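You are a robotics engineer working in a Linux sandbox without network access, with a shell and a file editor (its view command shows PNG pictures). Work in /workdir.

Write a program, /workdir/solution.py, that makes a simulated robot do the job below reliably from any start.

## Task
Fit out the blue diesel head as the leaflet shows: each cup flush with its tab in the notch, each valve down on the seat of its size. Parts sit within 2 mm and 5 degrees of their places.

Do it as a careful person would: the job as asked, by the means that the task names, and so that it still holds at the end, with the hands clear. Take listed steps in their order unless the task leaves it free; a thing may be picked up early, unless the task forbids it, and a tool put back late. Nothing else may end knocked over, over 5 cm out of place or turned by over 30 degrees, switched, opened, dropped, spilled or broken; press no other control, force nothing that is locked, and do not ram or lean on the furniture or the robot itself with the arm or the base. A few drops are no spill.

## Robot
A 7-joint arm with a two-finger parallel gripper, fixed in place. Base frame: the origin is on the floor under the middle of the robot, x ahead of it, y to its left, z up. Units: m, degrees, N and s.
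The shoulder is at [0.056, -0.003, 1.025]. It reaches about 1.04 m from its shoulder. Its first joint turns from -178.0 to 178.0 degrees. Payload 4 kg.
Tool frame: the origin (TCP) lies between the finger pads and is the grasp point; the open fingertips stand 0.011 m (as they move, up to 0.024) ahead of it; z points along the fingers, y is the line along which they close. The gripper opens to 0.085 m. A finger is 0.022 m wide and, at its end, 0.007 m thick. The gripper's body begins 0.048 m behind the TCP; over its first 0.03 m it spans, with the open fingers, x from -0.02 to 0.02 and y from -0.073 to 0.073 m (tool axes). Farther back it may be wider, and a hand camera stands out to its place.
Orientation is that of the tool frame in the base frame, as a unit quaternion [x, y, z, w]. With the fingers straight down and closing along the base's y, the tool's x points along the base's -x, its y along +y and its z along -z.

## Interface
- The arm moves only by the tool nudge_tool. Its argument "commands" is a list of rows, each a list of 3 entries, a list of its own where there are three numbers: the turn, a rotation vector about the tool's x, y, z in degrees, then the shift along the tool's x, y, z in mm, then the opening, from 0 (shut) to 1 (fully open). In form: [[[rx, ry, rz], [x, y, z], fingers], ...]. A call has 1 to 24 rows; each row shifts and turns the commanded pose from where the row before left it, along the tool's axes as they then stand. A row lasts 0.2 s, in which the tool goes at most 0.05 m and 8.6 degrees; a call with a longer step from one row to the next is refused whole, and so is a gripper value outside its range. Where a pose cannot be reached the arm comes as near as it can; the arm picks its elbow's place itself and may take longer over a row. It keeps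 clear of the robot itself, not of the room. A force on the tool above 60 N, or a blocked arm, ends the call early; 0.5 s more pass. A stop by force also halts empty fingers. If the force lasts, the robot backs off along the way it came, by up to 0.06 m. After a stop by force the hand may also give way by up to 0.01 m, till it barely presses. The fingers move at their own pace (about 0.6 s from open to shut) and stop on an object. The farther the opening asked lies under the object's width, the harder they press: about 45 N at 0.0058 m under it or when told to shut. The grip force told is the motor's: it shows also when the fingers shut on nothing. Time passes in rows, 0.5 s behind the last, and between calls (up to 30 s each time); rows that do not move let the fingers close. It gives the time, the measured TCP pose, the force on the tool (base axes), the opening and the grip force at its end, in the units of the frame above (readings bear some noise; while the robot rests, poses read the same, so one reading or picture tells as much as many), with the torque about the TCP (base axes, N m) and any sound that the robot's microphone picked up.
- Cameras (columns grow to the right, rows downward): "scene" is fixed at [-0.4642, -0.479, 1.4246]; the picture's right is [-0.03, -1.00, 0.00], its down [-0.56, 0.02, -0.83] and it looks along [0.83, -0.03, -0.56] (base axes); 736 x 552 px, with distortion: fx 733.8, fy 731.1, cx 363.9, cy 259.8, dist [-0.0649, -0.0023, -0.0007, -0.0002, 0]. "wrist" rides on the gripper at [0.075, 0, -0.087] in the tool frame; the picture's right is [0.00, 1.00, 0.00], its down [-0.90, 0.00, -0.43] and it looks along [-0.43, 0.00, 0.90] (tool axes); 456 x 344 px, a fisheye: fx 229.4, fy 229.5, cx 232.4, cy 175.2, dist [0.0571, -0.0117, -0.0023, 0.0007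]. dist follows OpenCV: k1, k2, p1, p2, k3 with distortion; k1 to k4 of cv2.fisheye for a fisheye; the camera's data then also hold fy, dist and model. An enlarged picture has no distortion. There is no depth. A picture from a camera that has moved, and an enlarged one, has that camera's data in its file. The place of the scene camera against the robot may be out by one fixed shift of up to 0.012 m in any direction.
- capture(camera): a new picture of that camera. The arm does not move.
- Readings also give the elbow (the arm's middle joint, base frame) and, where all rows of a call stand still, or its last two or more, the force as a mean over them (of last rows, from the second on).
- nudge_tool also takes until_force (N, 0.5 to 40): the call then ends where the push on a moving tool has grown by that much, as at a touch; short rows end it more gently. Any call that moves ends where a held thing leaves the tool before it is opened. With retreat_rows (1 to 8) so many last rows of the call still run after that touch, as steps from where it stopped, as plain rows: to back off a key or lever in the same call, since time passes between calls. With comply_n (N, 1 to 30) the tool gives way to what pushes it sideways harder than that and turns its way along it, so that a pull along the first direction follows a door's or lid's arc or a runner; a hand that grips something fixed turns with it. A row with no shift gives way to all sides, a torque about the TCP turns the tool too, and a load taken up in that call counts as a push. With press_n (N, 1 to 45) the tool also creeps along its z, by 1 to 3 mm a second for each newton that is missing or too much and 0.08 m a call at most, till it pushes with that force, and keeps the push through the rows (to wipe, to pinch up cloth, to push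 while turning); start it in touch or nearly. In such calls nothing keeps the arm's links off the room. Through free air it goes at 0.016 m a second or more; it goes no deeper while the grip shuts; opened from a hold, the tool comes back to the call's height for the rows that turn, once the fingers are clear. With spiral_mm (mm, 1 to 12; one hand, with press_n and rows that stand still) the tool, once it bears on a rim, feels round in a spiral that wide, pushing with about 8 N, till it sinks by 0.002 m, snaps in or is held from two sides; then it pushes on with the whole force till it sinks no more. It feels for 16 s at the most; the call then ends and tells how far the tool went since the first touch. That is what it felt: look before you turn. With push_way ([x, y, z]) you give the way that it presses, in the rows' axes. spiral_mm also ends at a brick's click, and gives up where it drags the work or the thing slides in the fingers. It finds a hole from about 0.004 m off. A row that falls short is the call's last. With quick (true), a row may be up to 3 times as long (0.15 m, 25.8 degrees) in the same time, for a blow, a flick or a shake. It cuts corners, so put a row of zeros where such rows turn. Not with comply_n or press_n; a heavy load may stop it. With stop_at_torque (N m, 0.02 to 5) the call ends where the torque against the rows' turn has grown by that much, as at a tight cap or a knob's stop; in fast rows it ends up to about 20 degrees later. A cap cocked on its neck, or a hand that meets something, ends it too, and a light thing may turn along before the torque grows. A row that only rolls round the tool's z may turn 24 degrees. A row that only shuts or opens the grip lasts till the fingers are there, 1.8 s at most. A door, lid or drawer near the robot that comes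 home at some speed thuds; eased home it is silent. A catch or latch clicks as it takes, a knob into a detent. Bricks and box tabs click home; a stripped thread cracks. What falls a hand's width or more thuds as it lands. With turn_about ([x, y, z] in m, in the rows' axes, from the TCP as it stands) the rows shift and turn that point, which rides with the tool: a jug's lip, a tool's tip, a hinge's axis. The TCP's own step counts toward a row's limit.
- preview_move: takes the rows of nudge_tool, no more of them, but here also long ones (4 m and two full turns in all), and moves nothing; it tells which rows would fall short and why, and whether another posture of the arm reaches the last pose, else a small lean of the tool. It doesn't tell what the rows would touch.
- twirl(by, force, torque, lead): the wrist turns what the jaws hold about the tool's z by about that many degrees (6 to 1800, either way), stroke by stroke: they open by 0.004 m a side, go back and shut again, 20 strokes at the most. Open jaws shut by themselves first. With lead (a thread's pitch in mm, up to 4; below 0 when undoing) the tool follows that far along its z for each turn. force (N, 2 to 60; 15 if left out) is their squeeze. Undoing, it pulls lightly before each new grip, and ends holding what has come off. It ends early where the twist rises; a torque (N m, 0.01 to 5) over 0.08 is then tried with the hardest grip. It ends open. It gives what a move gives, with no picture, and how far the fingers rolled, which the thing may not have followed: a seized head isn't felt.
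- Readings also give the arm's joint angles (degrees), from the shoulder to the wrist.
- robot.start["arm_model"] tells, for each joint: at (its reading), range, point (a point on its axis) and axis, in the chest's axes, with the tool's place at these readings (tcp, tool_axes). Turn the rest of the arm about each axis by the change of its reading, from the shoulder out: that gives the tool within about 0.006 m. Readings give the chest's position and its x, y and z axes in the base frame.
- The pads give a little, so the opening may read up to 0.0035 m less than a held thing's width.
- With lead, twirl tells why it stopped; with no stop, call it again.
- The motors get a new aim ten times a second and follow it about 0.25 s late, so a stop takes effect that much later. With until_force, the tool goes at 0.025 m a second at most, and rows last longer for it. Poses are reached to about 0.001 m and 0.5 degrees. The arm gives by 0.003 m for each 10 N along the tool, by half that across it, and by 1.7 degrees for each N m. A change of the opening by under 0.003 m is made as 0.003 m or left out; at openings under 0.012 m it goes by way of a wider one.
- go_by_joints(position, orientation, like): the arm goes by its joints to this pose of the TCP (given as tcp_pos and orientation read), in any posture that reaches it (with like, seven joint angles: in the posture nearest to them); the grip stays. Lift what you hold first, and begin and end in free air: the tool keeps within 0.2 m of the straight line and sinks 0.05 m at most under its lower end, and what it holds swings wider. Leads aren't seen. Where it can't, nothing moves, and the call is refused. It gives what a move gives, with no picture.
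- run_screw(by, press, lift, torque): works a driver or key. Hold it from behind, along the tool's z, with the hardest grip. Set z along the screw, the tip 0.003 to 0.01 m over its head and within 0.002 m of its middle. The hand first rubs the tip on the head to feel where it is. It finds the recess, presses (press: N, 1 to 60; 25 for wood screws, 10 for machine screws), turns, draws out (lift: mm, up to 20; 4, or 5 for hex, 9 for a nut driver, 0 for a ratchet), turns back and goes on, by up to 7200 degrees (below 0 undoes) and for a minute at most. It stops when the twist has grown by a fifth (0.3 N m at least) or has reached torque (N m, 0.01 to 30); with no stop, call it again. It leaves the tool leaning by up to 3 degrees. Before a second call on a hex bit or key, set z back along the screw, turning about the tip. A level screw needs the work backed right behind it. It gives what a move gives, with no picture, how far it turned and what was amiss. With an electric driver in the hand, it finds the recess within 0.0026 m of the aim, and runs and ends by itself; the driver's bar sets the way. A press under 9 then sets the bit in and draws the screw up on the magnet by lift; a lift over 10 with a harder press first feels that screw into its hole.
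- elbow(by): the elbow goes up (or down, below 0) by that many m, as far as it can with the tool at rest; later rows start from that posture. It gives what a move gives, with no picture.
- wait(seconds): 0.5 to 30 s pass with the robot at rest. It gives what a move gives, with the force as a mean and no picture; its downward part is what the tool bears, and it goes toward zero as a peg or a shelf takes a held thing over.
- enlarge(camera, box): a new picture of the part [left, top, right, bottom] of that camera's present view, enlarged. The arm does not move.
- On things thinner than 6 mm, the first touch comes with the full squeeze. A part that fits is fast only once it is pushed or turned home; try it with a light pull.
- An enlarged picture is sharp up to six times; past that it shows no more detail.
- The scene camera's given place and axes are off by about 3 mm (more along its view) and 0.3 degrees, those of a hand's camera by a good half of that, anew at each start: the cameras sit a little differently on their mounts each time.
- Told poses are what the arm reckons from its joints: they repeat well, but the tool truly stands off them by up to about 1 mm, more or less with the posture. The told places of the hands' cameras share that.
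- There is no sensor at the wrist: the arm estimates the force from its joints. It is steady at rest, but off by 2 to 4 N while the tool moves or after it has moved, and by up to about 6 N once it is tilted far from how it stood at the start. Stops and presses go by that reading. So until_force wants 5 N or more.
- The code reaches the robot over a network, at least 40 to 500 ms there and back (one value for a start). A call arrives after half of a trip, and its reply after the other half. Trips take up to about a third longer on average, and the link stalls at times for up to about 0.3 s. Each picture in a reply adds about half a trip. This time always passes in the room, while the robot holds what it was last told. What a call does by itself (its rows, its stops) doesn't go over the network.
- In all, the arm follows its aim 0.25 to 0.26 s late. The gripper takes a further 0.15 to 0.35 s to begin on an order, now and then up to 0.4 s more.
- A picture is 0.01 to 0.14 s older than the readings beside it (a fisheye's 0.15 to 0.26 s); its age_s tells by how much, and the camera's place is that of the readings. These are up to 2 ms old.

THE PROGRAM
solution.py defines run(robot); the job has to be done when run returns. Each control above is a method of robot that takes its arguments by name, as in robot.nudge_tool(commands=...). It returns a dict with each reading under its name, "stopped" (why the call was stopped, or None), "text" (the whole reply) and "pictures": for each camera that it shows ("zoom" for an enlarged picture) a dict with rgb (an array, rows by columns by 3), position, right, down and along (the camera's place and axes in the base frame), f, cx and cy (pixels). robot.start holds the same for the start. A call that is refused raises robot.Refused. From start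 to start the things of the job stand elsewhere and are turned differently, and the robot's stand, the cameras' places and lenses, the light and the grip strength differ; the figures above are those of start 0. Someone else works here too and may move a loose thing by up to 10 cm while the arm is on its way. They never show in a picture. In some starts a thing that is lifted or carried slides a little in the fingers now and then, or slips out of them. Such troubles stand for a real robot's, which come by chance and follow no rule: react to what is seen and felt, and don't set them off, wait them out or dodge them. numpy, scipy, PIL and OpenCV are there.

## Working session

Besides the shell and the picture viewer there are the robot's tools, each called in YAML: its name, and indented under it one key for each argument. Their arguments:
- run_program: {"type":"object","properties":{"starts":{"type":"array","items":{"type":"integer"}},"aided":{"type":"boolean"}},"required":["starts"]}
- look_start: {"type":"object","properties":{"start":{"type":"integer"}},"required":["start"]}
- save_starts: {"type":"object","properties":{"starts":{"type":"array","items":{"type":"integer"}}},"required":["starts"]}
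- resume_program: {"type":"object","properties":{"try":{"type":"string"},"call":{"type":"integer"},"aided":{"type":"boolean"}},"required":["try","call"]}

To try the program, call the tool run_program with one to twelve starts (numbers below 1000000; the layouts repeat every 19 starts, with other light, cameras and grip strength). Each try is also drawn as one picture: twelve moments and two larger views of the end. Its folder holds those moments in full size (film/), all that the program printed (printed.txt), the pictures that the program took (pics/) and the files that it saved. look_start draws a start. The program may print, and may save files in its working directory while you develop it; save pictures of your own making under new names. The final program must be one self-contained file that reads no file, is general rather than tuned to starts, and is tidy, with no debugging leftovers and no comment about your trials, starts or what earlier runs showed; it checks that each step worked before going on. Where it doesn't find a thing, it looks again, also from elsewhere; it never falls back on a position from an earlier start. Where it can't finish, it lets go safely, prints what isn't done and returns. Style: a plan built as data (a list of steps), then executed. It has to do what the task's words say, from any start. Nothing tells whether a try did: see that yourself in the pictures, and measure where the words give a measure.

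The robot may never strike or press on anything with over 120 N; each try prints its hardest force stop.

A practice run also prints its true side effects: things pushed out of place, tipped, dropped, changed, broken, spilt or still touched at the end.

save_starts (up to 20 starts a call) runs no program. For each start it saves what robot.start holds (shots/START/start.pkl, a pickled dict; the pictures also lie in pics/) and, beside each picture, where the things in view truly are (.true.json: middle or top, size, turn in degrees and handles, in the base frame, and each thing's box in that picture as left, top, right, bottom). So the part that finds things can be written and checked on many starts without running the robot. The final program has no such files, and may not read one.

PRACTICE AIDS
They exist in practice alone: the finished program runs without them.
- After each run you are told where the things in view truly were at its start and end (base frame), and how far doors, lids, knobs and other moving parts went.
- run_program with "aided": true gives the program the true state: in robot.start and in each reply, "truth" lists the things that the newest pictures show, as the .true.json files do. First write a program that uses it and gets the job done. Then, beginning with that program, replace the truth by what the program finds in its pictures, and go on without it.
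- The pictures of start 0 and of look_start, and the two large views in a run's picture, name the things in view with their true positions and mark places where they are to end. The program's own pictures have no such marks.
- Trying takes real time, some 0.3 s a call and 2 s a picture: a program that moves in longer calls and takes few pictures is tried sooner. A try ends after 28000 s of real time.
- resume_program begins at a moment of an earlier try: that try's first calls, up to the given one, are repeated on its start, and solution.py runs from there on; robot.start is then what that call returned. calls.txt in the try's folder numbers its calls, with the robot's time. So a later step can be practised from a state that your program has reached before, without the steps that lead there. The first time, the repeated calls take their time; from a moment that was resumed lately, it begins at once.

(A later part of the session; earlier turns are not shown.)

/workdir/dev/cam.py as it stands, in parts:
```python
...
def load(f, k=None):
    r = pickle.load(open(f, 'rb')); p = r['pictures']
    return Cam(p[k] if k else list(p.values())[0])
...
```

```bash
cd /workdir && cat src/f_job.py src/z_dev.py dev/build.sh
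```

```text
# ---------------------------------------------------------------- the job

class Job:
    def __init__(self, robot):
        self.robot = robot
        self.hand = Hand(robot)
        self.head = None
        self.sighted = {}

    @property
    def deck(self):
        return self.head[2, 3]

    @property
    def bench(self):
        return self.deck - DECK_OVER_BENCH

    def travel(self, goal, held=None):
        self.hand.travel(goal, self.deck + 50 * MM + (held.length - 15 * MM if held else 0))

    # the head

    def find_head(self):
        hand, height = self.hand, BENCH_HEIGHT + DECK_OVER_BENCH
        scene = View(self.robot.start["pictures"]["scene"])
        middle = scene.eye + scene.pose[:3, 2] * (height - scene.eye[2]) / scene.pose[2, 2]
        self.head, score = spot_head(scene, middle, 0.6, np.arange(0, 360, 4))
        if score < 0.5:
            raise Trouble("the head was not found")
        for kind in (CUP, LARGE, SMALL):
            self.sighted[kind] = self.spot(scene, kind, self.head[:3, 3], 0.45)
        self.travel(hand.lookout(self.head[:3, 3], self.deck + 0.08))
        view = hand.glance()
        self.head, score = spot_head(view, self.head[:3, 3], 0.2, bearing(self.head[:3, 0]) + np.arange(-6, 7, 2))
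        self.head, share = fit_outline(view, deck_outline(), self.head, (3, 3, 5, 0.3, 0.3, 2), 4 * MM)
        log("head", desc(self.head), score, share)

    def calibrate(self):
        """Find how the hand camera sits on its mount, from views of the deck with the hand turned."""
        hand, seen = self.hand, []
        for swing, lean in ((-150, 25), (-100, 0), (-30, 0), (-80, 20), (-150, 5)):
            self.travel(hand.lookout(self.head[:3, 3], self.deck + 0.07, swing, lean))
            view = hand.study(carry(self.head, corners((-0.09, -0.055, 0), (0.09, 0.055, 0))))
            head, share = fit_outline(view, deck_outline(), self.head, (4, 4, 4, 1, 1, 1), 6 * MM)
            log("cal", desc(head), share)
            if share > 0.6:
                seen.append((view.told, inverse(view.pose) @ head))
        if len(seen) < 3:
            raise Trouble("the deck could not be measured")
        rough = self.head
        spread = np.r_[[0.4 * MM] * 3, [np.radians(0.06)] * 3]
        play = np.r_[[1.5 * MM] * 3, [np.radians(0.2)] * 3]

        def misses(state):
            mount, head = twist(state[:6]), rough @ twist(state[6:])
            return np.concatenate([state[:6] / play] + [
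                untwist(inverse(head) @ told @ mount @ relative) / spread for told, relative in seen])

        result = least_squares(misses, np.zeros(12), x_scale=1e-3, loss="soft_l1", f_scale=2)
        hand.mount, self.head = twist(result.x[:6]), rough @ twist(result.x[6:])
        log("mount", result.x[:3] / MM, np.degrees(result.x[3:6]), desc(self.head), np.round(result.fun[6:], 1))

    def feel_deck(self):
        """Touch the deck with the fingertips: the pictures leave its height least sure."""
        hand = self.hand
        spot = carry(self.head, (CYLINDERS[2] / 2, POCKET_Y - 3 * MM, FINGERTIP + 8 * MM))
        hand.set_jaws(0)
        self.travel(stance(spot, hand.outward(spot) - 150))
        if hand.shift(-UP * 14 * MM, 0.7 * MM, until_force=5):
            raise Trouble("the deck was not felt where it was seen")
        rise = hand.pose[2, 3] - FINGERTIP - self.deck
        log("felt", rise / MM, hand.reply["force"])
        self.head = lifted(self.head, rise)
        hand.mount = inverse(hand.camera) @ pose((0, 0, -rise)) @ hand.camera @ hand.mount
        hand.shift(UP * 20 * MM, 10 * MM)

    def over_head(self, point, margin=0.0):
        return bool(np.all(np.abs(carry(inverse(self.head), point)[:2]) < np.array(DECK_HALF) + margin))

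    def place_of(self, kind, cylinder, head):
        return head @ level((CYLINDERS[cylinder] + kind.place[0], kind.place[1], 0), 90)

    # finding parts

    def spot(self, view, kind, middle, half):
        """Likely parts of a kind that wait on the bench, before or beside the head."""
        middle = np.r_[middle[:2], self.bench + kind.stands]
        found = [(frame, score) for frame, score in spot_parts(view, kind, middle, half)
                 if not self.over_head(frame[:3, 3], 15 * MM)
                 and carry(inverse(self.head), frame[:3, 3])[1] > -DECK_HALF[1]]
        log("spot", kind.name, [(np.round(f[:2, 3], 3).tolist(), round(float(s), 2)) for f, s in found[:8]])
        return [frame for frame, _ in found[:6]]

    def measure(self, kind, guess):
        """The exact pose of an upright part near the guess, or None if none is there."""
        view = self.hand.study(carry(guess, arc(0, 0, 0, 32 * MM, 8)[:, :3]))
        ranges = dict(x=(-2, 2, 0.4), y=(-2, 2, 0.4), **(dict(rz=(-9, 9, 3)) if kind is CUP else {}))
        for frame, rough in spot_parts(view, kind, guess[:3, 3], 12 * MM)[:2]:
            frame, score = locate(view, top_outline(kind, frame, view.eye), frame, ranges)
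            log("measure", kind.name, desc(frame), rough, score, truth(self.hand, frame))
            if score > 0.5 and np.linalg.norm(frame[:3, 3] - guess[:3, 3]) < 20 * MM:
                return frame
        return None

    def search_places(self, kind):
        """Where to look: where the kind was sighted, then what the scene camera shows, then all along."""
        yield from [frame[:3, 3] for frame in self.sighted[kind][:3]]
        scene = View(self.robot.capture(camera="scene")["pictures"]["scene"])
        yield from [frame[:3, 3] for frame in self.spot(scene, kind, self.head[:3, 3], 0.45)[:3]]
        for x, y in ((0, 0.15), (-0.18, 0.15), (0.18, 0.15), (0.22, 0.02), (-0.22, 0.02)):
            yield carry(self.head, (x, y, kind.stands - DECK_OVER_BENCH))

    def find(self, kind):
        hand = self.hand
        for point in self.search_places(kind):
            self.travel(hand.lookout(point, self.deck + 0.09))
            view = hand.glance()
            near = {other: self.spot(view, other, point, 0.2) for other in (CUP, LARGE, SMALL)}
            for guess in sorted(near[kind][:3], key=lambda frame: np.linalg.norm(frame[:3, 3] - point)):
                part = self.measure(kind, guess)
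                if part is not None:
                    others = [(other, frame) for other in near for frame in near[other] if frame is not guess]
                    self.sighted[kind] = [frame for other, frame in others if other is kind]
                    return part, others
        raise Trouble(f"no {kind.name} was found")

    # gripping

    def clearance(self, tool, width, others):
        """The least distance between the hand and the things that stand about."""
        points = carry(tool, np.vstack(hand_blocks(width)))
        local = np.abs(carry(inverse(self.head), points)[:, :2])
        gaps = [np.maximum(np.max(local - np.array(DECK_HALF) - 5 * MM, axis=1), points[:, 2] - self.deck),
                np.maximum(np.max(local - np.array(DECK_HALF) - 20 * MM, axis=1), points[:, 2] - self.bench - 14 * MM)]
        for kind, frame in others:
            away = np.linalg.norm(points[:, :2] - frame[:2, 3], axis=1)
            gaps.append(np.maximum(away - kind.radius, points[:, 2] - frame[2, 3]))
            if kind is not CUP:
                gaps.append(np.maximum(away - 34 * MM, points[:, 2] - self.bench - 40 * MM))
        return float(np.min(gaps))

    def choose_grip(self, kind, part, others, cylinders):
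        """The best tool pose in the part's frame, and the cylinder that it then can go to."""
        hand, options = self.hand, []
        if kind is CUP:
            turns, leans = np.r_[-36:37:6, 144:217:6], (0, 8, 16, 24, 32, -8, -16, -24, -32)
        else:
            turns = hand.outward(part[:3, 3]) - bearing(part[:3, 0]) + np.array([-145, -130, -115, -100])
            leans = (20, 26)
        for angle in turns:
            for lean in leans:
                grip = stance((0, 0, 0), angle, lean) @ pose((0, 0, -(14 + 0.1 * abs(lean) if kind is CUP else 11) * MM))
                if not (hand.reaches(part @ grip) and hand.reaches(lifted(part @ grip, 45 * MM))):
                    continue
                room = self.clearance(part @ grip, 2 * kind.radius + 12 * MM, others)
                cost = 0.1 * abs(lean) + max(12 - room / MM, 0) ** 2 + (0.03 * abs(wrap(angle - 10)) if kind is CUP else 0)
                fits = [c for c in cylinders if kind is not CUP or hand.reaches(
                    lifted(self.place_of(kind, c, self.head) @ grip, kind.length + 15 * MM))]
                if room > 2 * MM:
                    options.append((cost + (0 if fits else 40), angle, lean, room, grip, fits[0] if fits else None))
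        if not options:
            raise Trouble(f"there is no room to grip the {kind.name}")
        best = min(options, key=lambda option: option[0])
        log("grip", best[:4], best[5])
        return best[4:]

    def pick(self, kind, part, grip):
        """Grip the part and lift it clear; gives its pose in the tool frame."""
        hand = self.hand
        hand.opening = (2 * kind.radius + 12 * MM) / FULL_OPENING
        self.travel(lifted(part @ grip, 35 * MM))
        now = self.measure(kind, part)
        if now is None:
            raise Trouble(f"the {kind.name} is no longer where it was")
        part = level(now[:3, 3], bearing((now if kind is CUP else part)[:3, 0]))
        goal = part @ grip
        hand.move(lifted(goal, 16 * MM))
        if not hand.move(goal, 3 * MM, until_force=7):
            raise Trouble(f"the fingers met something beside the {kind.name}")
        hand.settle(goal, inverse(grip)[:3, 3], 0.7 * MM)
        hand.set_jaws(0)
        if not self.holds(kind):
            raise Trouble(f"the {kind.name} is not between the fingers")
        turns = dict(rz=(-6, 6, 2)) if kind is CUP else {}
        held = self.top_in_hand(kind, inverse(hand.pose) @ part, x=(-3, 3, 0.3), y=(-3, 3, 0.3), **turns)
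        log("gripped", hand.width, hand.reply["force"], held[:3, 3] / MM, (hand.pose @ held)[:3, 3] / MM, truth(hand))
        hand.shift(UP * (20 * MM if kind is CUP else 45 * MM), 6 * MM)
        return held

    def holds(self, kind):
        return abs(self.hand.width - 2 * kind.radius + 1 * MM) < 3 * MM

    def top_in_hand(self, kind, held, **ranges):
        """The held part's pose in the tool frame, from its top; the ranges are along the hand's heading."""
        hand = self.hand
        view = hand.study(hull_of(kind, hand.pose @ held, 9 * MM)[:24 if kind is CUP else 12])
        frame = hand.pose @ held
        view.free = view.bare
        square = turn("z", yaw_of(hand.pose) - bearing(frame[:3, 0]))
        outline = top_outline(kind, frame, view.eye)
        if kind is CUP:
            outline = np.vstack([outline, foot_outline(kind, frame, view.eye)])
        outline[:, :3], outline[:, 3:6] = carry(inverse(square), outline[:, :3]), carry(inverse(square), outline[:, 3:6])
        outline = outline[np.abs(outline[:, 1]) < kind.radius - 1.5 * MM]
        found, score = locate(view, outline, frame @ square, ranges)
        free, score2 = locate(view, outline, found, dict(x=(-3, 3, 0.5), z=(-3, 3, 0.5), y=(0, 0, 0.3), ry=(-4, 4, 1), rx=(0, 0, 0.5), rz=(0, 0, 1)))
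        log("top in hand", untwist(inverse(frame @ square) @ found) / np.r_[[MM] * 3, [0.01745] * 3], score, "free", untwist(inverse(found) @ free) / np.r_[[MM] * 3, [0.01745] * 3], score2)
        if kind is CUP and "z" in ranges:
            found, score = free, score2
        if score < 0.4:
            raise Trouble(f"the {kind.name} is not seen between the fingers")
        return inverse(hand.pose) @ found @ inverse(square)

    def in_hand(self, kind, held):
        """The part's pose in the tool frame as it is now: it may have slid."""
        hand = self.hand
        if not self.holds(kind):
            raise Trouble(f"the {kind.name} has slipped out of the fingers")
        turns = dict(rz=(-2, 2, 2)) if kind is CUP else {}
        held = self.top_in_hand(kind, held, y=(-1.5, 1.5, 0.3), z=(-12, 4, 0.3), **turns)
        if kind is not CUP:
            view = hand.study(hull_of(kind, hand.pose @ held, 14 * MM)[12:])
            frame = hand.pose @ held
            found, score = locate(view, foot_outline(kind, frame, view.eye), frame,
                                  dict(rx=(-6, 6, 0.17), ry=(-6, 6, 0.17)))
            log("tip", np.degrees(untwist(inverse(frame) @ found)[3:]), score)
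            if score < 0.6:
                raise Trouble(f"the {kind.name}'s stem is not seen")
            held = inverse(hand.pose) @ found
        log("in hand", held[:3, 3] / MM, desc(hand.pose @ held), truth(hand))
        return held

    def look_at_cylinder(self, cylinder, hidden=None):
        """A picture of one cylinder and the head's pose in it, so that the arm's own errors drop out."""
        view = self.hand.study(carry(self.head, corners((-0.06, -0.052, 0), (0.06, 0.06, 0))
                                     + (CYLINDERS[cylinder], 0, 0)))
        if hidden is not None:
            view.hide(hidden)
        head, share = fit_outline(view, deck_outline(), self.head, (1.5, 1.5, 0.3, 0.1, 0.1, 0.2), 2.5 * MM)
        log("head here", (head[:3, 3] - self.head[:3, 3]) / MM, desc(head), share)
        return head if share > 0.5 else self.head

    def tool_for(self, kind, held, place):
        """The tool pose that brings the held part to that place."""
        if kind is CUP:
            return place @ inverse(held)
        upright = level(place[:3, 3], 0) @ inverse(held)
        return level(place[:3, 3], self.hand.outward(place[:3, 3]) - 148 - yaw_of(upright)) @ inverse(held)

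    def insert(self, kind, held, cylinder):
        hand = self.hand
        mouth = 0.0 if kind is CUP else -GUIDE_DEPTH
        for attempt in range(4):
            place = self.place_of(kind, cylinder, self.head)
            plain = self.head @ level((CYLINDERS[cylinder] + np.sign(kind.place[0]) * 36 * MM, 28 * MM, 0), 90)
            hover = lifted(self.tool_for(kind, held, place if kind is CUP else plain), kind.length + 14 * MM)
            if attempt:
                hand.move(lifted(hand.pose, hover[2, 3] - hand.pose[2, 3]), 6 * MM)
                hand.move(hover, 10 * MM)
            else:
                self.travel(hover, kind)
            held = self.in_hand(kind, held)
            if kind is not CUP:
                hand.move(lifted(self.tool_for(kind, held, place), kind.length + 8 * MM), 10 * MM)
            head = self.look_at_cylinder(cylinder, hull_of(kind, hand.pose @ held, 2 * MM))
            place = self.place_of(kind, cylinder, head)
            home = self.tool_for(kind, held, place)
            foot = carry(held, -UP * kind.length)
            hand.move(lifted(home, kind.length + mouth + 3 * MM), 8 * MM)
            hand.settle(lifted(home, kind.length + mouth + 2 * MM), foot, 0.4 * MM)
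            free_air = np.array(hand.reply["force"])
            log("settled", (carry(hand.pose, foot) - place[:3, 3]) / MM)

            def depth():
                return place[2, 3] + mouth - carry(hand.pose, foot)[2]

            ok = hand.shift(-UP * ((6 if kind is CUP else 9) * MM - depth()), 0.7 * MM, until_force=6)
            log("first", ok, depth() / MM, hand.reply["force"], (carry(hand.pose, foot) - place[:3, 3]) / MM, truth(hand))
            if depth() < 3.5 * MM and kind is CUP:
                hand.rest(4, press_n=8, spiral_mm=3, push_way=[float(v) for v in -hand.pose[2, :3]])
                log("spiral", depth() / MM, hand.reply["force"], (carry(hand.pose, foot) - place[:3, 3]) / MM, hand.reply["stopped"])
            if depth() > (3.5 if kind is CUP else 6) * MM:
                break
        else:
            raise Trouble(f"the {kind.name} does not go in")
        room = carry(hand.pose, hand_blocks(hand.width)[0])[:, 2].min() - place[2, 3] - 0.5 * MM
        if room > 1 * MM:
            ok = hand.shift(-UP * room, 3 * MM, until_force=8)
        log("down", ok, room / MM, depth() / MM, hand.reply["force"])
        for _ in range(4):
            push = (hand.reply["force"] - free_air) * (1, 1, 0)
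            if np.linalg.norm(push) < 2 or kind is not CUP:
                break
            hand.shift(push * 0.15 * MM, 1 * MM)
            log("ease", push, hand.reply["force"])
        log("release", (carry(hand.pose, foot) - place[:3, 3]) / MM, truth(hand))
        hand.set_jaws(2 * kind.radius + 1 * MM)
        log("loosened", hand.width, truth(hand))
        hand.set_jaws(2 * kind.radius + 10 * MM)
        log("released", hand.reply["force"], truth(hand))
        hand.shift(UP * 40 * MM, 10 * MM)

    def check(self, kind, cylinder):
        """How high the part stands over its place and how far it is turned."""
        hand = self.hand
        place = self.place_of(kind, cylinder, self.look_at_cylinder(cylinder))
        view = hand.study(hull_of(kind, place, 10 * MM)[:12])
        outline = top_outline(kind, place, view.eye)[:None if kind is CUP else 80]
        frame, score = locate(view, outline, place, dict(
            x=(0, 0, 0.1), y=(0, 0, 0.1), z=(-1, 14, 0.3), **(dict(rz=(-30, 30, 2)) if kind is CUP else {})))
        off = untwist(inverse(place) @ frame)
        log("check", kind.name, cylinder, off[:3] / MM, np.degrees(off[5]), score, truth(hand, place))
        return off[2], np.degrees(off[5]), score

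    def press(self, kind, cylinder, angle):
        """Press on the part with the fingertips and turn it by that angle."""
        hand = self.hand
        spot = self.place_of(kind, cylinder, self.head)[:3, 3]
        hand.opening = 0.0
        tool = stance(spot + UP * FINGERTIP, hand.outward(spot) - 140)
        hand.travel(lifted(tool, 10 * MM), self.deck + 45 * MM)
        hand.shift(-UP * 14 * MM, 1 * MM, until_force=6)
        log("press", hand.reply["force"], hand.pose[2, 3] - FINGERTIP - self.deck, truth(hand), yaw_of(hand.pose))
        hand.send([((0, 0, -(angle + 3.5 * np.sign(angle)) / 6), (0, 0, 0))] * 6 + [((0, 0, 0), (0, 0, 0))] * 2, press_n=8)
        log("turned", hand.reply["force"], truth(hand), yaw_of(hand.pose))
        hand.shift(UP * 40 * MM, 10 * MM)

    def set_down(self, kind, held, others):
        """Stand a cup on a free spot, turned so that it can be gripped the right way."""
        hand, options = self.hand, []
        want = bearing(self.head[:3, 1]) + 30
        for x in np.arange(-0.16, 0.1, 0.02):
            for y in (0.14, 0.16, 0.18):
                spot = carry(self.head, (x, y, kind.stands - DECK_OVER_BENCH))
                room = min([np.linalg.norm(f[:2, 3] - spot[:2]) - (0 if k is CUP else 0.04) for k, f in others] + [0.08])
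                for yaw in want + np.arange(-90, 91, 15):
                    tool = level(spot, yaw) @ inverse(held)
                    if hand.reaches(lifted(tool, 45 * MM)):
                        options.append((abs(yaw - want) / 1500 - room + 0.05 * np.hypot(x, y - 0.16), tool))
        tool = min(options, key=lambda option: option[0])[1]
        self.travel(lifted(tool, 12 * MM), kind)
        hand.shift(-UP * 15 * MM, 1 * MM, until_force=5)
        self.sighted[kind].insert(0, hand.pose @ held)
        hand.set_jaws(2 * kind.radius + 12 * MM)
        hand.shift(UP * 30 * MM, 10 * MM)

    def fit(self, kind, free):
        for _ in range(4):
            try:
                part, others = self.find(kind)
                grip, cylinder = self.choose_grip(kind, part, others, free)
                held = self.pick(kind, part, grip)
                if cylinder is None:
                    self.set_down(kind, self.in_hand(kind, held), others)
                    continue
                self.insert(kind, held, cylinder)
                for _ in range(3):
                    height, angle, score = self.check(kind, cylinder)
                    if abs(angle) < 2.5 and height < 1.2 * MM:
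                        break
                    self.press(kind, cylinder, -angle)
                free.remove(cylinder)
                return
            except Trouble as trouble:
                log("TROUBLE", trouble, self.hand.reply["time_s"])
                if not ("no longer" in str(trouble) or "not between" in str(trouble)):
                    raise
                self.hand.set_jaws(0.05)


def run(robot):
    job = Job(robot)
    job.find_head()
    job.calibrate()
    job.feel_deck()
    try:
        for kind in (CUP, LARGE, SMALL):
            free = [0, 1, 2]
            for _ in range(3):
                job.fit(kind, free)
    except Trouble:
        job.robot.wait(seconds=2)
        job.hand.glance()
        log(job.robot.capture(camera="scene").get("truth"))
        return
    job.travel(job.hand.lookout(carry(job.head, (0, 0.05, 0)), job.deck + 0.12))
    job.hand.glance()

# ---- development hooks
import pickle as _pk, os as _os
np.set_printoptions(precision=2, suppress=True, linewidth=200)
_S = dict(n=0, t=0.0, k=0, pic=None)
def desc(T): return '%s yaw %.2f tilt %.2f' % (np.round(T[:3, 3] * 1000, 2), bearing(T[:3, 0]), tilt_of(T))
_LOG = open('log.txt', 'w')
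def log(*a): print('[%d %.0fs]' % (_S['n'], _S['t']), *[('%.3f' % x if isinstance(x, (float, np.floating)) else x) for x in a], file=_LOG, flush=True)
def truth(hand, frame=None):
    t = [x for x in (_S.get('truth') or []) if 'block' not in x['name'] and 'leaflet' not in x['name']]
    if not t: return ''
    x = min(t, key=lambda x: np.linalg.norm(np.r_[x['centre'][:2], x['foot_top_z'][1]] - (carry(hand.pose, (0, 0, 0.015)) if frame is None else frame[:3, 3])))
    return 'TRUE %s yaw %s tilt %s top %s' % (x['centre'], x['yaw'], x['tilt'], x['foot_top_z'][1])
class _Rec:
    def __init__(s, r): s._r = r; s.start = r.start; s.Refused = r.Refused; s.f = open('calls.pkl', 'wb'); s.keep('start', {}, r.start)
    def keep(s, name, kw, rep):
        d = {k: v for k, v in rep.items() if k != 'pictures'}
        d['pictures'] = {c: dict(p, rgb=cv2.imencode('.png', np.asarray(p['rgb']))[1]) for c, p in (rep.get('pictures') or {}).items()}
        _pk.dump((_S['n'], name, kw, d), s.f); s.f.flush()
    def __getattr__(s, name):
        fn = getattr(s._r, name)
        def call(**kw):
            rep = fn(**kw); _S['n'] += 1; _S['t'] = rep.get('time_s', _S['t']); s.keep(name, kw, rep); _S['truth'] = rep.get('truth')
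            t = rep.get('text', '')
            extra = [l for l in t.split('\n') if l.startswith(('out of reach', 'sound', 'heard')) or 'sound' in l or 'left the' in l or 'leaves' in l]
            if extra: log('NOTE', name, extra)
            return rep
        return call
_run = run
def run(robot): _run(_Rec(robot))
#!/bin/bash
cd /workdir
if [ "$1" = final ]; then python3 dev/final.py; else cat src/[a-z]_*.py > solution.py; fi
python3 -m py_compile solution.py && wc -l solution.py
```

```bash
cd /workdir && ls; ls dev; cat dev/lib.py dev/rep.py dev/show.py dev/pics.py dev/mkstate.py; ls tries 2>/dev/null | head -50
```

```text
__pycache__
dev
pics
runs
shots
solution.py
src
start0
base.py
build.sh
cam.py
e1.py
e2.py
e3.py
e4.py
e5.py
exp1.py
exp2.py
lib.py
mkstate.py
mont.py
moves.py
pics.py
pk.py
rep.py
show.py
state.py
t1.py
t2.py
t20.py
t21.py
t22.py
t23.py
t24.py
t25.py
t26.py
t27.py
t28.py
t29.py
t3.py
t30.py
t31.py
t4.py
t5.py
t6.py
import glob, pickle, json, sys, time
sys.path.insert(0,'/workdir/dev')
from mont import mont
_src=''.join(open(f).read() for f in sorted(glob.glob('/workdir/src/[a-y]_*.py')))
exec(compile(_src,'src','exec'),globals())
np.set_printoptions(precision=4,suppress=True,linewidth=160)
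def draw(view,items,k=2):
    im=cv2.resize(np.clip(255*(view.rgb/255)**0.8,0,255).astype(np.uint8),None,fx=k,fy=k,interpolation=cv2.INTER_CUBIC)
    m=cv2.resize(view.free,None,fx=k,fy=k,interpolation=cv2.INTER_NEAREST)
    cs,_=cv2.findContours(1-m,cv2.RETR_LIST,cv2.CHAIN_APPROX_SIMPLE); cv2.drawContours(im,cs,-1,(0,255,255),1)
    for pts,col in items:
        for u,v in (view.project(pts)+0.5)*k-0.5:
            if abs(u)<1e4 and abs(v)<1e4: cv2.circle(im,(int(u*16),int(v*16)),16,col,-1,cv2.LINE_AA,4)
    return im[:,:,::-1].copy()
def desc(T): return '%s yaw %.2f tilt %.2f'%(np.round(T[:3,3]*1000,2),bearing(T[:3,0]),tilt_of(T))
def calls(run):
    d=glob.glob(f'/workdir/runs/{run}*')[0]; out=[]
    with open(d+'/calls.pkl','rb') as f:
        while True:
            try: n,name,kw,r=pickle.load(f)
            except Exception: break
            out.append((name,kw,r))
    return out
def pic(r,k=None):
    p=r['pictures'][k] if k else list(r['pictures'].values())[-1]
    return dict(p,rgb=cv2.imdecode(p['rgb'],1))
def toolpose(C,n):
    while 'tcp_pos' not in C[n][2]: n-=1
    r=C[n][2]; return pose(r['tcp_pos'],Rotation.from_quat(r['orientation']).as_matrix())
import re
def campose(C,n):
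    cam=inverse(toolpose(C,0))@View(pic(C[0][2],'wrist')).told
    p=list(C[n][2]['pictures'].values())[-1]
    u,_,vt=np.linalg.svd(np.array([p[k] for k in ('right','down','along')],float).T)
    return pose(p['position'],u@vt)@inverse(cam)
def logof(run): return open(glob.glob(f'/workdir/runs/{run}*')[0]+'/log.txt').read().split('\n')
def nums(s): return np.array([float(x) for x in re.findall(r'-?\d+\.\d*(?:e-?\d+)?|-?\d+',s)])
def setup(run):
    """calls, mount, head"""
    C=calls(run); L=logof(run)
    m=nums([l for l in L if '] mount' in l][0].split('mount')[1]); rise=nums([l for l in L if '] felt' in l][0].split('felt')[1])[0]*MM
    cam=inverse(toolpose(C,0))@View(pic(C[0][2],'wrist')).told
    mount=inverse(cam)@pose((0,0,-rise))@cam@twist(np.r_[m[:3]*MM,np.radians(m[3:6])])
    return C,mount,level(m[6:9]*MM+UP*rise,m[9])
from lib import *
import os
for d in sorted(sum([glob.glob(f'/workdir/runs/{a}*') for a in sys.argv[1:]],[])):
    L=open(d+'/log.txt').read().split('\n'); print('==',os.path.basename(d),open(d+'/printed.txt').read()[-400:].strip())
    yaws=[];mins={}
    for l in L:
        b=l.split('] ',1)[-1]; x=nums(b); show=False
        def low(k,v): mins[k]=min(mins.get(k,9),round(float(v),2))
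        if b.startswith(('TROUBLE','NOTE','spiral','!')): show=True
        if b.startswith('top in hand'): low('top',x[6]); show=np.abs(x[:3]).max()>1.7 or x[13]-x[6]>0.12
        if b.startswith('tip'): low('tip',x[3]); show=np.abs(x[:2]).max()>1.3
        if b.startswith('first') and 'False' in b: show=True
        if b.startswith('check cup'): yaws.append('%d:%.1f'%(x[0],x[4])); low('ccup',x[5]); show=x[3]>1
        elif b.startswith('check'): low('cvalve',x[5]); show=abs(x[3])>1
        if b.startswith('measure'): low('m'+b.split()[1],x[6])
        if b.startswith('head here'): low('head',x[-1])
        if show: print('  ',l[:190])
    print('   yaws',' '.join(yaws),mins)
from lib import *
C=calls(sys.argv[1])
for n in range(int(sys.argv[2]),min(len(C),int(sys.argv[3])+1)):
    name,kw,r=C[n]
    k={a:b for a,b in kw.items() if a!='commands'}
    if 'commands' in kw: k['n']=len(kw['commands']); k['op']=round(kw['commands'][-1][2],2)
    T=toolpose(C,n)
    tr=[(t['name'][:3],t['centre'],t['yaw'],t['tilt']) for t in (r.get('truth') or []) if np.linalg.norm(np.array(t['centre'][:2])-T[:2,3])<0.025]
    print(n,name[:5],k,r.get('time_s'),r.get('tcp_pos',''),'yaw %.1f'%yaw_of(T),r.get('force',''),r.get('width',''),r.get('finger_force',''),(r.get('stopped') or '')[:60],tr)
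from lib import *
C=calls(sys.argv[1]); ims=[]
for n in sys.argv[4:]:
    im=np.clip(255*(pic(C[int(n)][2])['rgb']/255.)**0.8,0,255).astype(np.uint8)[:,:,::-1].copy(); cv2.putText(im,n,(5,20),0,0.7,(0,255,0),2); ims.append(im)
mont(ims,'/workdir/pics/a.jpg',int(sys.argv[2]),int(sys.argv[3]))
from lib import *
C,mount,head=setup(sys.argv[1])
open('/workdir/dev/state.py','w').write('''from numpy import array
_MOUNT=array(%r)
_HEAD=array(%r)
_ARM=%r
def resumed(robot):
    start = dict(robot.wait(seconds=1)); start['arm_model'] = _ARM
    start['pictures'] = {c: robot.capture(camera=c)['pictures'][c] for c in ('scene', 'wrist')}
    robot.start = start
    job = Job(_Rec(robot)); hand = job.hand
    hand.mount, job.head = _MOUNT, _HEAD
    hand.opening = min(hand.width / FULL_OPENING, 1)
    return job
'''%(mount.tolist(),head.tolist(),C[0][2]['arm_model']))
```

View /workdir/start0/pics/000_scene.png

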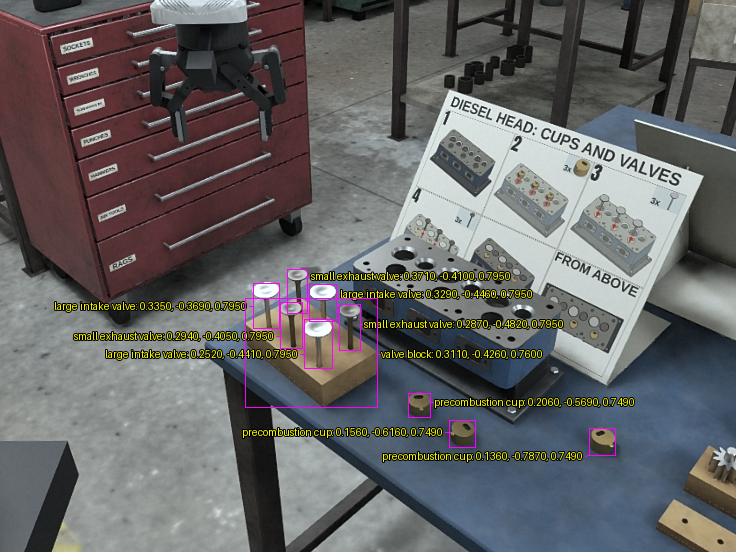

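```bash
cd /workdir && ls runs shots | head -80; sed -n 1,45p runs/013_start0*/log.txt | cut -c1-220
```

```text
runs:
002_start0
003_start0
004_start0
005_start0
006_start0
007_start0
007_start1
008_start0
008_start1
008_start2
009_start1
009_start3
010_start1
010_start3
011_start3
012_start3
013_start0
013_start2
013_start4
013_start5
013_start6
013_start7

shots:
0
1
10
11
12
13
14
15
16
17
18
2
3
4
5
6
7
8
9
[0 0s] spot cup [([0.137, -0.786], 0.93), ([0.209, -0.569], 0.92), ([0.158, -0.618], 0.91)]
[0 0s] spot large valve [([0.33, -0.448], 0.96), ([0.254, -0.442], 0.95), ([0.336, -0.371], 0.92), ([0.052, -0.747], 0.6), ([0.07, -0.6], 0.59)]
[0 0s] spot small valve [([0.289, -0.483], 0.89), ([0.372, -0.411], 0.87), ([0.061, -0.748], 0.78), ([0.295, -0.406], 0.74), ([0.33, -0.452], 0.72), ([0.123, -0.558], 0.72), ([0.079, -0.601], 0.72), ([0.254, -0.446], 0.6
[2 10s] head [ 323.89 -619.03  853.58] yaw 45.13 tilt 0.25 0.627 0.981
[4 12s] cal [ 324.7  -619.19  853.72] yaw 45.15 tilt 0.28 0.986
[6 15s] cal [ 322.25 -619.71  854.2 ] yaw 45.12 tilt 0.18 0.997
[8 18s] cal [ 322.22 -622.59  854.4 ] yaw 45.08 tilt 0.05 1.000
[10 22s] cal [ 322.61 -620.3   853.9 ] yaw 45.18 tilt 0.06 0.993
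[12 25s] cal [ 324.23 -618.68  854.12] yaw 45.19 tilt 0.26 0.985
[12 25s] mount [-1.83  1.59 -0.36] [-0.13 -0.04  0.16] [ 324.37 -621.14  855.35] yaw 45.00 tilt 0.16 [ 0.1 -0.2 -0.3  0.5  0.3  0.3 -0.3  0.2 -0.1 -0.1  0.1 -0.5 -0.2  0.1  0.4  0.2 -0.  -1.3  0.3 -0.2  0.  -0.7 -0.2  0.
[15 33s] felt -0.349 [0.0, 0.0, 2.0]
[18 38s] spot cup [([0.139, -0.786], 0.95), ([0.158, -0.619], 0.95), ([0.209, -0.57], 0.84), ([-0.074, -0.812], 0.67)]
[18 38s] spot large valve []
[18 38s] spot small valve [([0.126, -0.643], 0.56)]
[19 38s] measure cup [ 138.5  -786.03  758.  ] yaw -159.05 tilt 0.00 0.956 0.998 TRUE [0.136, -0.787, 0.749] yaw -68.0 tilt 0 top 0.758
[19 38s] grip (np.float64(73.62482792929694), np.int64(24), -24, 0.006449790280602279) None
[22 46s] measure cup [ 137.37 -786.16  758.  ] yaw -158.16 tilt 0.00 0.925 0.995 TRUE [0.136, -0.787, 0.749] yaw -68.0 tilt 0 top 0.758
[26 50s] top in hand [-0.64  0.84  0.   -0.   -0.    0.11] 0.908 free [ 0.03  0.01  0.23 -0.16 -0.09  0.02] 0.909
[26 50s] gripped 0.028 [-1.1, 0.5, 0.7] [-0.97 -0.37 15.76] [ 138.41 -787.06  758.31] TRUE [0.137, -0.787, 0.749] yaw -68.0 tilt 0 top 0.758
[28 52s] top in hand [ 0.    0.    0.36 -0.   -0.    0.52] 0.882 free [ 0.04  0.02  0.16 -0.28 -0.03 -0.06] 0.883
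[28 52s] in hand [-0.72 -0.39 15.3 ] [ 138.59 -786.76  779.14] yaw -157.56 tilt 0.29 TRUE [0.137, -0.787, 0.769] yaw -68.0 tilt 0 top 0.778
[35 67s] spot cup [([0.224, -0.481], 0.95), ([0.157, -0.618], 0.94), ([0.209, -0.569], 0.93)]
[35 67s] spot large valve [([0.343, -0.365], 0.94), ([0.334, -0.443], 0.91), ([0.26, -0.434], 0.88)]
[35 67s] spot small valve [([0.378, -0.407], 0.88), ([0.3, -0.401], 0.8), ([0.291, -0.477], 0.69), ([0.337, -0.446], 0.58), ([0.345, -0.362], 0.57), ([0.258, -0.43], 0.56)]
[36 67s] measure cup [ 224.71 -480.65  758.  ] yaw 163.17 tilt 0.00 0.961 0.999 TRUE [0.222, -0.48, 0.749] yaw -106.0 tilt 0 top 0.758
[36 67s] grip (np.float64(93.88744700907817), np.int64(36), 8, 0.0023923235374478727) 0
[38 72s] measure cup [ 224.62 -480.98  758.  ] yaw 163.76 tilt 0.00 0.920 0.981 TRUE [0.222, -0.48, 0.749] yaw -106.0 tilt 0 top 0.758
[43 78s] top in hand [ 0.7   0.35  0.   -0.    0.    0.94] 0.981 free [ 0.23 -0.02  0.28 -0.29  0.09  0.08] 0.984
[43 78s] gripped 0.028 [-1.0, -0.3, 0.7] [ 0.55 -0.43 14.97] [ 224.51 -481.79  758.1 ] TRUE [0.222, -0.481, 0.749] yaw -106.0 tilt 0 top 0.758
[46 84s] top in hand [ 0.   -0.   -0.01 -0.    0.    0.06] 0.961 free [ 0.12  0.    0.13 -0.22  0.1  -0.01] 0.961
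[46 84s] in hand [ 0.65 -0.43 14.83] [ 251.3  -660.58  886.86] yaw 135.17 tilt 0.43 TRUE [0.249, -0.659, 0.877] yaw -136.0 tilt 0 top 0.886
[47 84s] head here [0.21 0.04 0.41] [ 324.58 -621.11  855.41] yaw 44.99 tilt 0.12 0.986
[50 87s] settled [-0.03  0.4   2.6 ]
[51 91s] first True 7.396 [-1.3, -0.3, 1.7] [-0.73  0.1  -7.4 ] TRUE [0.249, -0.658, 0.857] yaw -136.0 tilt 0 top 0.866
[51 91s] down True -0.215 7.396 [-1.3, -0.3, 1.7]
[51 91s] release [-0.73  0.1  -7.4 ] TRUE [0.249, -0.658, 0.857] yaw -136.0 tilt 0 top 0.866
[52 92s] loosened 0.029 TRUE [0.249, -0.658, 0.846] yaw -137.0 tilt 0 top 0.855
[53 93s] released [-1.0, -0.3, -0.3] TRUE [0.249, -0.658, 0.846] yaw -137.0 tilt 0 top 0.855
[55 95s] head here [0.18 0.06 0.06] [ 324.55 -621.08  855.06] yaw 45.01 tilt 0.13 0.960
[56 95s] check cup 0 [-0.01 -0.21  0.34] -1.974 0.985 TRUE [0.249, -0.658, 0.846] yaw -137.0 tilt 0 top 0.855
[58 98s] spot cup [([0.157, -0.618], 0.96), ([0.208, -0.569], 0.95)]
[58 98s] spot large valve [([0.335, -0.442], 0.59)]
[58 98s] spot small valve [([0.292, -0.478], 0.83)]
[59 98s] measure cup [ 158.07 -617.78  758.  ] yaw 115.87 tilt 0.00 0.958 0.995 TRUE [0.156, -0.616, 0.749] yaw -154.0 tilt 0 top 0.758
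[59 98s] grip (np.float64(0.8600000000000001), np.int64(12), 8, 0.014280689245436854) 1
```

```bash
cd /workdir && python3 - <<'E'
import json,glob
for s in range(19):
    fs=glob.glob(f'shots/{s}/pics/*scene*.true.json')+glob.glob(f'shots/{s}/*scene*.true.json')
    if not fs: print(s,'none'); continue
    d=json.load(open(fs[0]))
    if s==0: print(json.dumps(d)[:1200])
    things=d if isinstance(d,list) else d.get('things',d)
    print(s,[(t['name'][:7],[round(x,3) for x in t['centre'][:2]],t.get('yaw')) for t in things if 'cup' in t['name'] or 'block' in t['name']])
E
```

```text
{"time_s": 0.0, "things": [{"name": "large intake valve", "centre": [0.329, -0.446, 0.795], "size": [0.036, 0.036, 0.098], "yaw": -139.0, "tilt": 0, "foot_top_z": [0.746, 0.844], "box": [309, 284, 336, 321]}, {"name": "small exhaust valve", "centre": [0.371, -0.41, 0.795], "size": [0.028, 0.028, 0.098], "yaw": -139.0, "tilt": 0, "foot_top_z": [0.746, 0.844], "box": [287, 269, 307, 313]}, {"name": "precombustion cup", "centre": [0.206, -0.569, 0.749], "size": [0.028, 0.032, 0.018], "yaw": -86.0, "tilt": 0, "foot_top_z": [0.74, 0.758], "box": [408, 393, 430, 417]}, {"name": "large intake valve", "centre": [0.335, -0.369, 0.795], "size": [0.036, 0.036, 0.098], "yaw": -139.0, "tilt": 0, "foot_top_z": [0.746, 0.844], "box": [253, 283, 279, 328]}, {"name": "small exhaust valve", "centre": [0.287, -0.482, 0.795], "size": [0.028, 0.028, 0.098], "yaw": -139.0, "tilt": 0, "foot_top_z": [0.746, 0.844], "box": [339, 304, 360, 350]}, {"name": "precombustion cup", "centre": [0.156, -0.616, 0.749], "size": [0.028, 0.032, 0.018], "yaw": -154.0, "tilt": 0, "foot_top_z": [0.74, 0.758], "box": [449, 420, 475, 447]}, {"name": "large intake valve", "centre": [0.252, -0.441, 0.795], "size": [0.036, 0.03
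0 [('precomb', [0.206, -0.569], -86.0), ('precomb', [0.156, -0.616], -154.0), ('precomb', [0.136, -0.787], -68.0), ('valve b', [0.311, -0.426], -139.0)]
1 [('precomb', [0.191, -0.549], -96.0), ('precomb', [0.129, -0.698], -133.0), ('precomb', [0.135, -0.632], -72.0), ('valve b', [0.286, -0.449], -142.0)]
2 [('precomb', [0.243, -0.532], -79.0), ('precomb', [0.201, -0.573], -130.0), ('precomb', [0.16, -0.739], -80.0)]
3 [('precomb', [0.18, -0.526], -81.0), ('precomb', [0.119, -0.568], -144.0), ('precomb', [0.097, -0.677], -42.0), ('valve b', [0.305, -0.419], -133.0)]
4 [('precomb', [0.195, -0.575], -79.0), ('precomb', [0.158, -0.634], -149.0), ('precomb', [0.11, -0.603], -74.0), ('valve b', [0.294, -0.472], -138.0)]
5 [('precomb', [0.181, -0.573], -88.0), ('precomb', [0.15, -0.621], -157.0), ('precomb', [0.091, -0.636], -38.0), ('valve b', [0.279, -0.485], -135.0)]
6 [('precomb', [0.207, -0.533], -117.0), ('precomb', [0.151, -0.605], -139.0), ('precomb', [0.106, -0.675], -70.0), ('valve b', [0.317, -0.407], -137.0)]
7 [('precomb', [0.175, -0.501], -101.0), ('precomb', [0.13, -0.728], -180.0), ('precomb', [0.151, -0.639], -108.0), ('valve b', [0.311, -0.433], -130.0)]
8 [('precomb', [0.236, -0.555], -111.0), ('precomb', [0.15, -0.613], -170.0), ('precomb', [0.068, -0.705], -96.0), ('valve b', [0.324, -0.424], -128.0)]
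9 [('precomb', [0.184, -0.517], -77.0), ('precomb', [0.224, -0.557], -136.0), ('precomb', [0.106, -0.696], -93.0), ('valve b', [0.299, -0.429], -134.0)]
10 [('precomb', [0.161, -0.555], -105.0), ('precomb', [0.122, -0.593], -152.0), ('precomb', [0.073, -0.638], -44.0)]
11 [('precomb', [0.218, -0.576], -99.0), ('precomb', [0.143, -0.56], -134.0), ('precomb', [0.109, -0.692], -98.0)]
12 [('precomb', [0.148, -0.719], -120.0), ('precomb', [0.247, -0.551], -166.0), ('precomb', [0.151, -0.605], -107.0)]
13 [('precomb', [0.198, -0.569], -88.0), ('precomb', [0.149, -0.629], -175.0), ('precomb', [0.116, -0.768], -43.0), ('valve b', [0.319, -0.439], -153.0)]
14 [('precomb', [0.229, -0.549], -112.0), ('precomb', [0.127, -0.715], 179.0), ('precomb', [0.133, -0.581], -95.0)]
15 [('precomb', [0.253, -0.516], -124.0), ('precomb', [0.152, -0.631], -126.0), ('precomb', [0.177, -0.562], -87.0)]
16 [('precomb', [0.205, -0.534], -114.0), ('precomb', [0.118, -0.609], -130.0), ('precomb', [0.121, -0.788], -65.0), ('valve b', [0.337, -0.425], -134.0)]
17 [('precomb', [0.199, -0.564], -100.0), ('precomb', [0.189, -0.762], -136.0), ('precomb', [0.077, -0.717], -107.0), ('valve b', [0.331, -0.429], -144.0)]
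18 [('precomb', [0.194, -0.555], -98.0), ('precomb', [0.153, -0.705], -165.0), ('precomb', [0.072, -0.693], -108.0), ('valve b', [0.305, -0.441], -141.0)]
```

```bash
cd /workdir/dev && python3 rep.py 013 010 | cut -c1-200; grep -h -A1 '] press' ../runs/01[0-3]*/log.txt | grep -v '^--' | sed -E 's/\[[^]]*\]//g' | cut -c1-90
```

```text
== 010_start1 
   yaws 0:-2.9 0:-1.7 1:0.7 2:-1.6 {'mcup': 0.94, 'top': 0.76, 'head': 0.93, 'ccup': 0.98, 'mlarge': 0.85, 'tip': 0.93, 'cvalve': 0.67, 'msmall': 0.82}
== 010_start3 
   [28 61s] top in hand [-0.01  1.43  1.93  0.   -0.    1.89] 0.764 free [-1.88 -0.05 -2.33  0.05  1.4  -0.  ] 0.973
   [35 70s] first False 0.619 [-0.1, -1.5, 0.4] [-0.66 -0.19 -0.62] TRUE [0.248, -0.659, 0.861] yaw -135.0 tilt 0 top 0.87
   [36 76s] spiral 5.681 [1.0, -0.8, 0.2] [-0.71  0.53 -5.68] stopped in row 4: it sank and bears again, or is held from two sides; the commanded pose is now the measured one
   yaws 0:2.4 0:0.9 1:3.4 1:2.3 1:2.6 2:4.0 2:3.7 2:3.3 {'mcup': 0.99, 'top': 0.68, 'head': 0.93, 'ccup': 0.97, 'mlarge': 0.89, 'tip': 0.93, 'cvalve': 0.66, 'msmall': 0.76}
== 013_start0 
   [75 120s] first False 2.311 [-0.7, -0.5, 0.0] [-0.69  0.06 -2.31] TRUE [0.305, -0.602, 0.862] yaw -135.0 tilt 1 top 0.871
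   [76 129s] spiral 7.777 [-1.4, -1.3, 0.0] [-0.77  0.21 -7.78] stopped in row 4: it sank and bears again, or is held from two sides; the commanded pose is now the measured one
   [106 175s] first False 1.360 [-2.4, -1.0, 0.2] [-0.93  0.1  -1.36] TRUE [0.362, -0.545, 0.862] yaw -135.0 tilt 0 top 0.871
   [107 178s] spiral 8.158 [-0.7, -0.8, 1.3] [-1.    0.38 -8.16] stopped in row 4: it sank and bears again, or is held from two sides; the commanded pose is now the measured one
   [175 276s] top in hand [ 0.33  0.08  0.    0.   -0.    0.  ] 0.716 free [-1.51  0.1  -1.52  0.43 -0.96  0.01] 0.953
   [178 281s] top in hand [-0.    0.32 -0.59 -0.   -0.    0.  ] 0.644 free [-0.05 -0.12  0.09  0.44 -1.55  0.01] 0.780
   [179 281s] tip [-0.35  2.03 -0.  ] 0.974
   yaws 0:-2.0 1:3.1 1:2.5 2:-1.5 {'mcup': 0.98, 'top': 0.64, 'head': 0.95, 'ccup': 0.98, 'mlarge': 0.78, 'tip': 0.93, 'cvalve': 0.69, 'msmall': 0.81}
== 013_start2 
   [36 69s] first False 2.899 [1.1, 0.9, -0.8] [ 0.4   0.71 -2.9 ] TRUE [0.248, -0.659, 0.862] yaw -135.0 tilt 0 top 0.871
   [37 86s] spiral 8.060 [0.4, 1.2, 7.5] [ 0.36  1.16 -8.06] None
   [47 99s] TROUBLE the cup is no longer where it was 99.200
   [58 124s] top in hand [ 2.21 -0.32  0.   -0.    0.    0.79] 0.671 free [-0.05  0.08  1.83 -0.21 -2.46 -1.2 ] 0.935
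   [61 130s] top in hand [ 0.    0.04  1.86  0.   -0.   -0.7 ] 0.709 free [-0.1   0.04 -0.12 -0.38 -2.4  -0.58] 0.906
   yaws 0:-1.8 1:5.6 1:2.2 2:2.3 {'mcup': 0.98, 'top': 0.67, 'head': 0.96, 'ccup': 0.94, 'mlarge': 0.9, 'tip': 0.94, 'cvalve': 0.72, 'msmall': 0.82}
== 013_start4 
   [50 82s] top in hand [-1.49 -0.59  0.   -0.    0.    0.8 ] 0.710 free [-0.03  0.01  0.49 -0.15 -2.68 -0.03] 0.944
   [53 88s] top in hand [-0.   -0.04  0.62  0.    0.   -0.18] 0.697 free [-0.11  0.02  0.19 -0.17 -2.66  0.07] 0.889
   [58 94s] first False 1.190 [0.5, 1.0, -1.9] [-0.97 -0.14 -1.19] TRUE [0.305, -0.601, 0.862] yaw -135.0 tilt 3 top 0.872
   [59 103s] spiral 7.080 [0.1, 2.0, -0.9] [-1.24 -0.78 -7.08] stopped in row 4: it sank and bears again, or is held from two sides; the commanded pose is now the measured one
   yaws 0:-0.5 1:3.2 1:-1.4 2:2.8 2:2.6 2:0.7 {'mcup': 0.99, 'top': 0.7, 'head': 0.83, 'ccup': 0.9, 'mlarge': 0.8, 'tip': 0.91, 'cvalve': 0.66, 'msmall': 0.82}
== 013_start5 
   yaws 0:3.2 0:0.7 1:4.3 1:0.9 2:-2.9 2:5.2 2:3.5 {'mcup': 0.98, 'top': 0.7, 'head': 0.91, 'ccup': 0.91, 'mlarge': 0.85, 'tip': 0.91, 'cvalve': 0.65, 'msmall': 0.88}
== 013_start6 
   yaws 0:3.7 0:0.5 1:0.3 2:4.0 2:3.5 2:3.1 {'mcup': 0.96, 'top': 0.79, 'head': 0.92, 'ccup': 0.98, 'mlarge': 0.88, 'tip': 0.93, 'cvalve': 0.66, 'msmall': 0.8}
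== 013_start7 
   [21 44s] TROUBLE the cup is no longer where it was 44.100
   [38 75s] top in hand [ 0.    0.02 -1.02  0.    0.   -3.19] 0.689 free [ 0.86 -0.    0.51  0.24  3.32 -0.4 ] 0.916
   [95 157s] first False -0.074 [1.7, 0.1, 1.6] [ 0.49 -0.64  0.07] TRUE [0.307, -0.602, 0.864] yaw -136.0 tilt 0 top 0.873
   [96 161s] spiral 7.015 [1.0, 0.1, 2.2] [-2.04  0.45 -7.01] stopped in row 4: it sank and bears again, or is held from two sides; the commanded pose is now the measured one
   [192 297s] top in hand [  0.    -1.21 -12.53   0.     0.     0.  ] 0.422 free [-1.3   0.56 -2.65  0.52  3.15 -0.02] 0.715
   [241 367s] NOTE nudge_tool ['stopped in row 6: the held thing left the tool; the commanded pose is now the measured one']
   [242 370s] TROUBLE the small valve has slipped out of the fingers 369.600
   yaws 2:1.3 0:1.9 1:2.3 {'mcup': 0.97, 'top': 0.42, 'head': 0.94, 'ccup': 0.99, 'mlarge': 0.88, 'tip': 0.92, 'cvalve': 0.7, 'msmall': 0.89}
 press  -0.000 TRUE  yaw -138.0 tilt 0 top 0.855 145.921
 turned  TRUE  yaw -137.0 tilt 0 top 0.855 149.037
 press  -0.000 TRUE  yaw -133.0 tilt 0 top 0.855 145.921
 turned  TRUE  yaw -134.0 tilt 0 top 0.855 143.638
 press  -0.000 TRUE  yaw -132.0 tilt 0 top 0.855 152.094
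 turned  TRUE  yaw -133.0 tilt 0 top 0.855 149.147
 press  -0.000 TRUE  yaw -133.0 tilt 0 top 0.855 152.233
 turned  TRUE  yaw -133.0 tilt 0 top 0.855 150.093
 press  -0.000 TRUE  yaw -133.0 tilt 0 top 0.855 152.121
 turned  TRUE  yaw -134.0 tilt 0 top 0.855 149.510
 press  -0.000 TRUE  yaw -131.0 tilt 0 top 0.855 158.908
 turned  TRUE  yaw -132.0 tilt 0 top 0.855 155.042
 press  -0.000 TRUE  yaw -132.0 tilt 0 top 0.855 159.020
 turned  TRUE  yaw -132.0 tilt 0 top 0.855 155.402
 press  -0.001 TRUE  yaw -132.0 tilt 0 top 0.855 158.909
 turned  TRUE  yaw -132.0 tilt 0 top 0.855 155.650
 press  -0.000 TRUE  yaw -132.0 tilt 0 top 0.855 152.233
 turned  TRUE  yaw -132.0 tilt 0 top 0.855 145.701
 press  -0.000 TRUE  yaw -131.0 tilt 0 top 0.855 152.345
 turned  TRUE  yaw -134.0 tilt 0 top 0.855 143.529
 press  -0.000 TRUE  yaw -133.0 tilt 0 top 0.855 152.456
 turned  TRUE  yaw -136.0 tilt 0 top 0.855 145.811
 press  -0.000 TRUE  yaw -132.0 tilt 0 top 0.855 158.908
 turned  TRUE  yaw -133.0 tilt 0 top 0.855 152.705
 press  -0.000 TRUE  yaw -134.0 tilt 0 top 0.855 158.908
 turned  TRUE  yaw -134.0 tilt 0 top 0.855 152.928
 press  -0.000 TRUE  yaw -132.0 tilt 0 top 0.855 146.535
 turned  TRUE  yaw -134.0 tilt 0 top 0.855 139.867
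 press  -0.000 TRUE  yaw -131.0 tilt 0 top 0.855 152.344
 turned  TRUE  yaw -133.0 tilt 0 top 0.855 144.833
 press  -0.001 TRUE  yaw -137.0 tilt 0 top 0.855 159.021
 turned  TRUE  yaw -131.0 tilt 0 top 0.855 165.408
 press  -0.000 TRUE  yaw -131.0 tilt 0 top 0.855 159.134
 turned  TRUE  yaw -133.0 tilt 0 top 0.855 150.455
 press  -0.001 TRUE  yaw -132.0 tilt 0 top 0.855 159.267
 turned  TRUE  yaw -133.0 tilt 0 top 0.855 152.233
 press  -0.000 TRUE  yaw -131.0 tilt 0 top 0.855 146.174
 turned  TRUE  yaw -134.0 tilt 0 top 0.855 139.035
 press  -0.000 TRUE  yaw -131.0 tilt 0 top 0.855 159.021
 turned  TRUE  yaw -132.0 tilt 0 top 0.855 151.509
 press  -0.000 TRUE  yaw -132.0 tilt 0 top 0.855 159.021
 turned  TRUE  yaw -132.0 tilt 0 top 0.855 152.344
 press  -0.000 TRUE  yaw -132.0 tilt 0 top 0.855 158.909
 turned  TRUE  yaw -133.0 tilt 0 top 0.855 152.455
```

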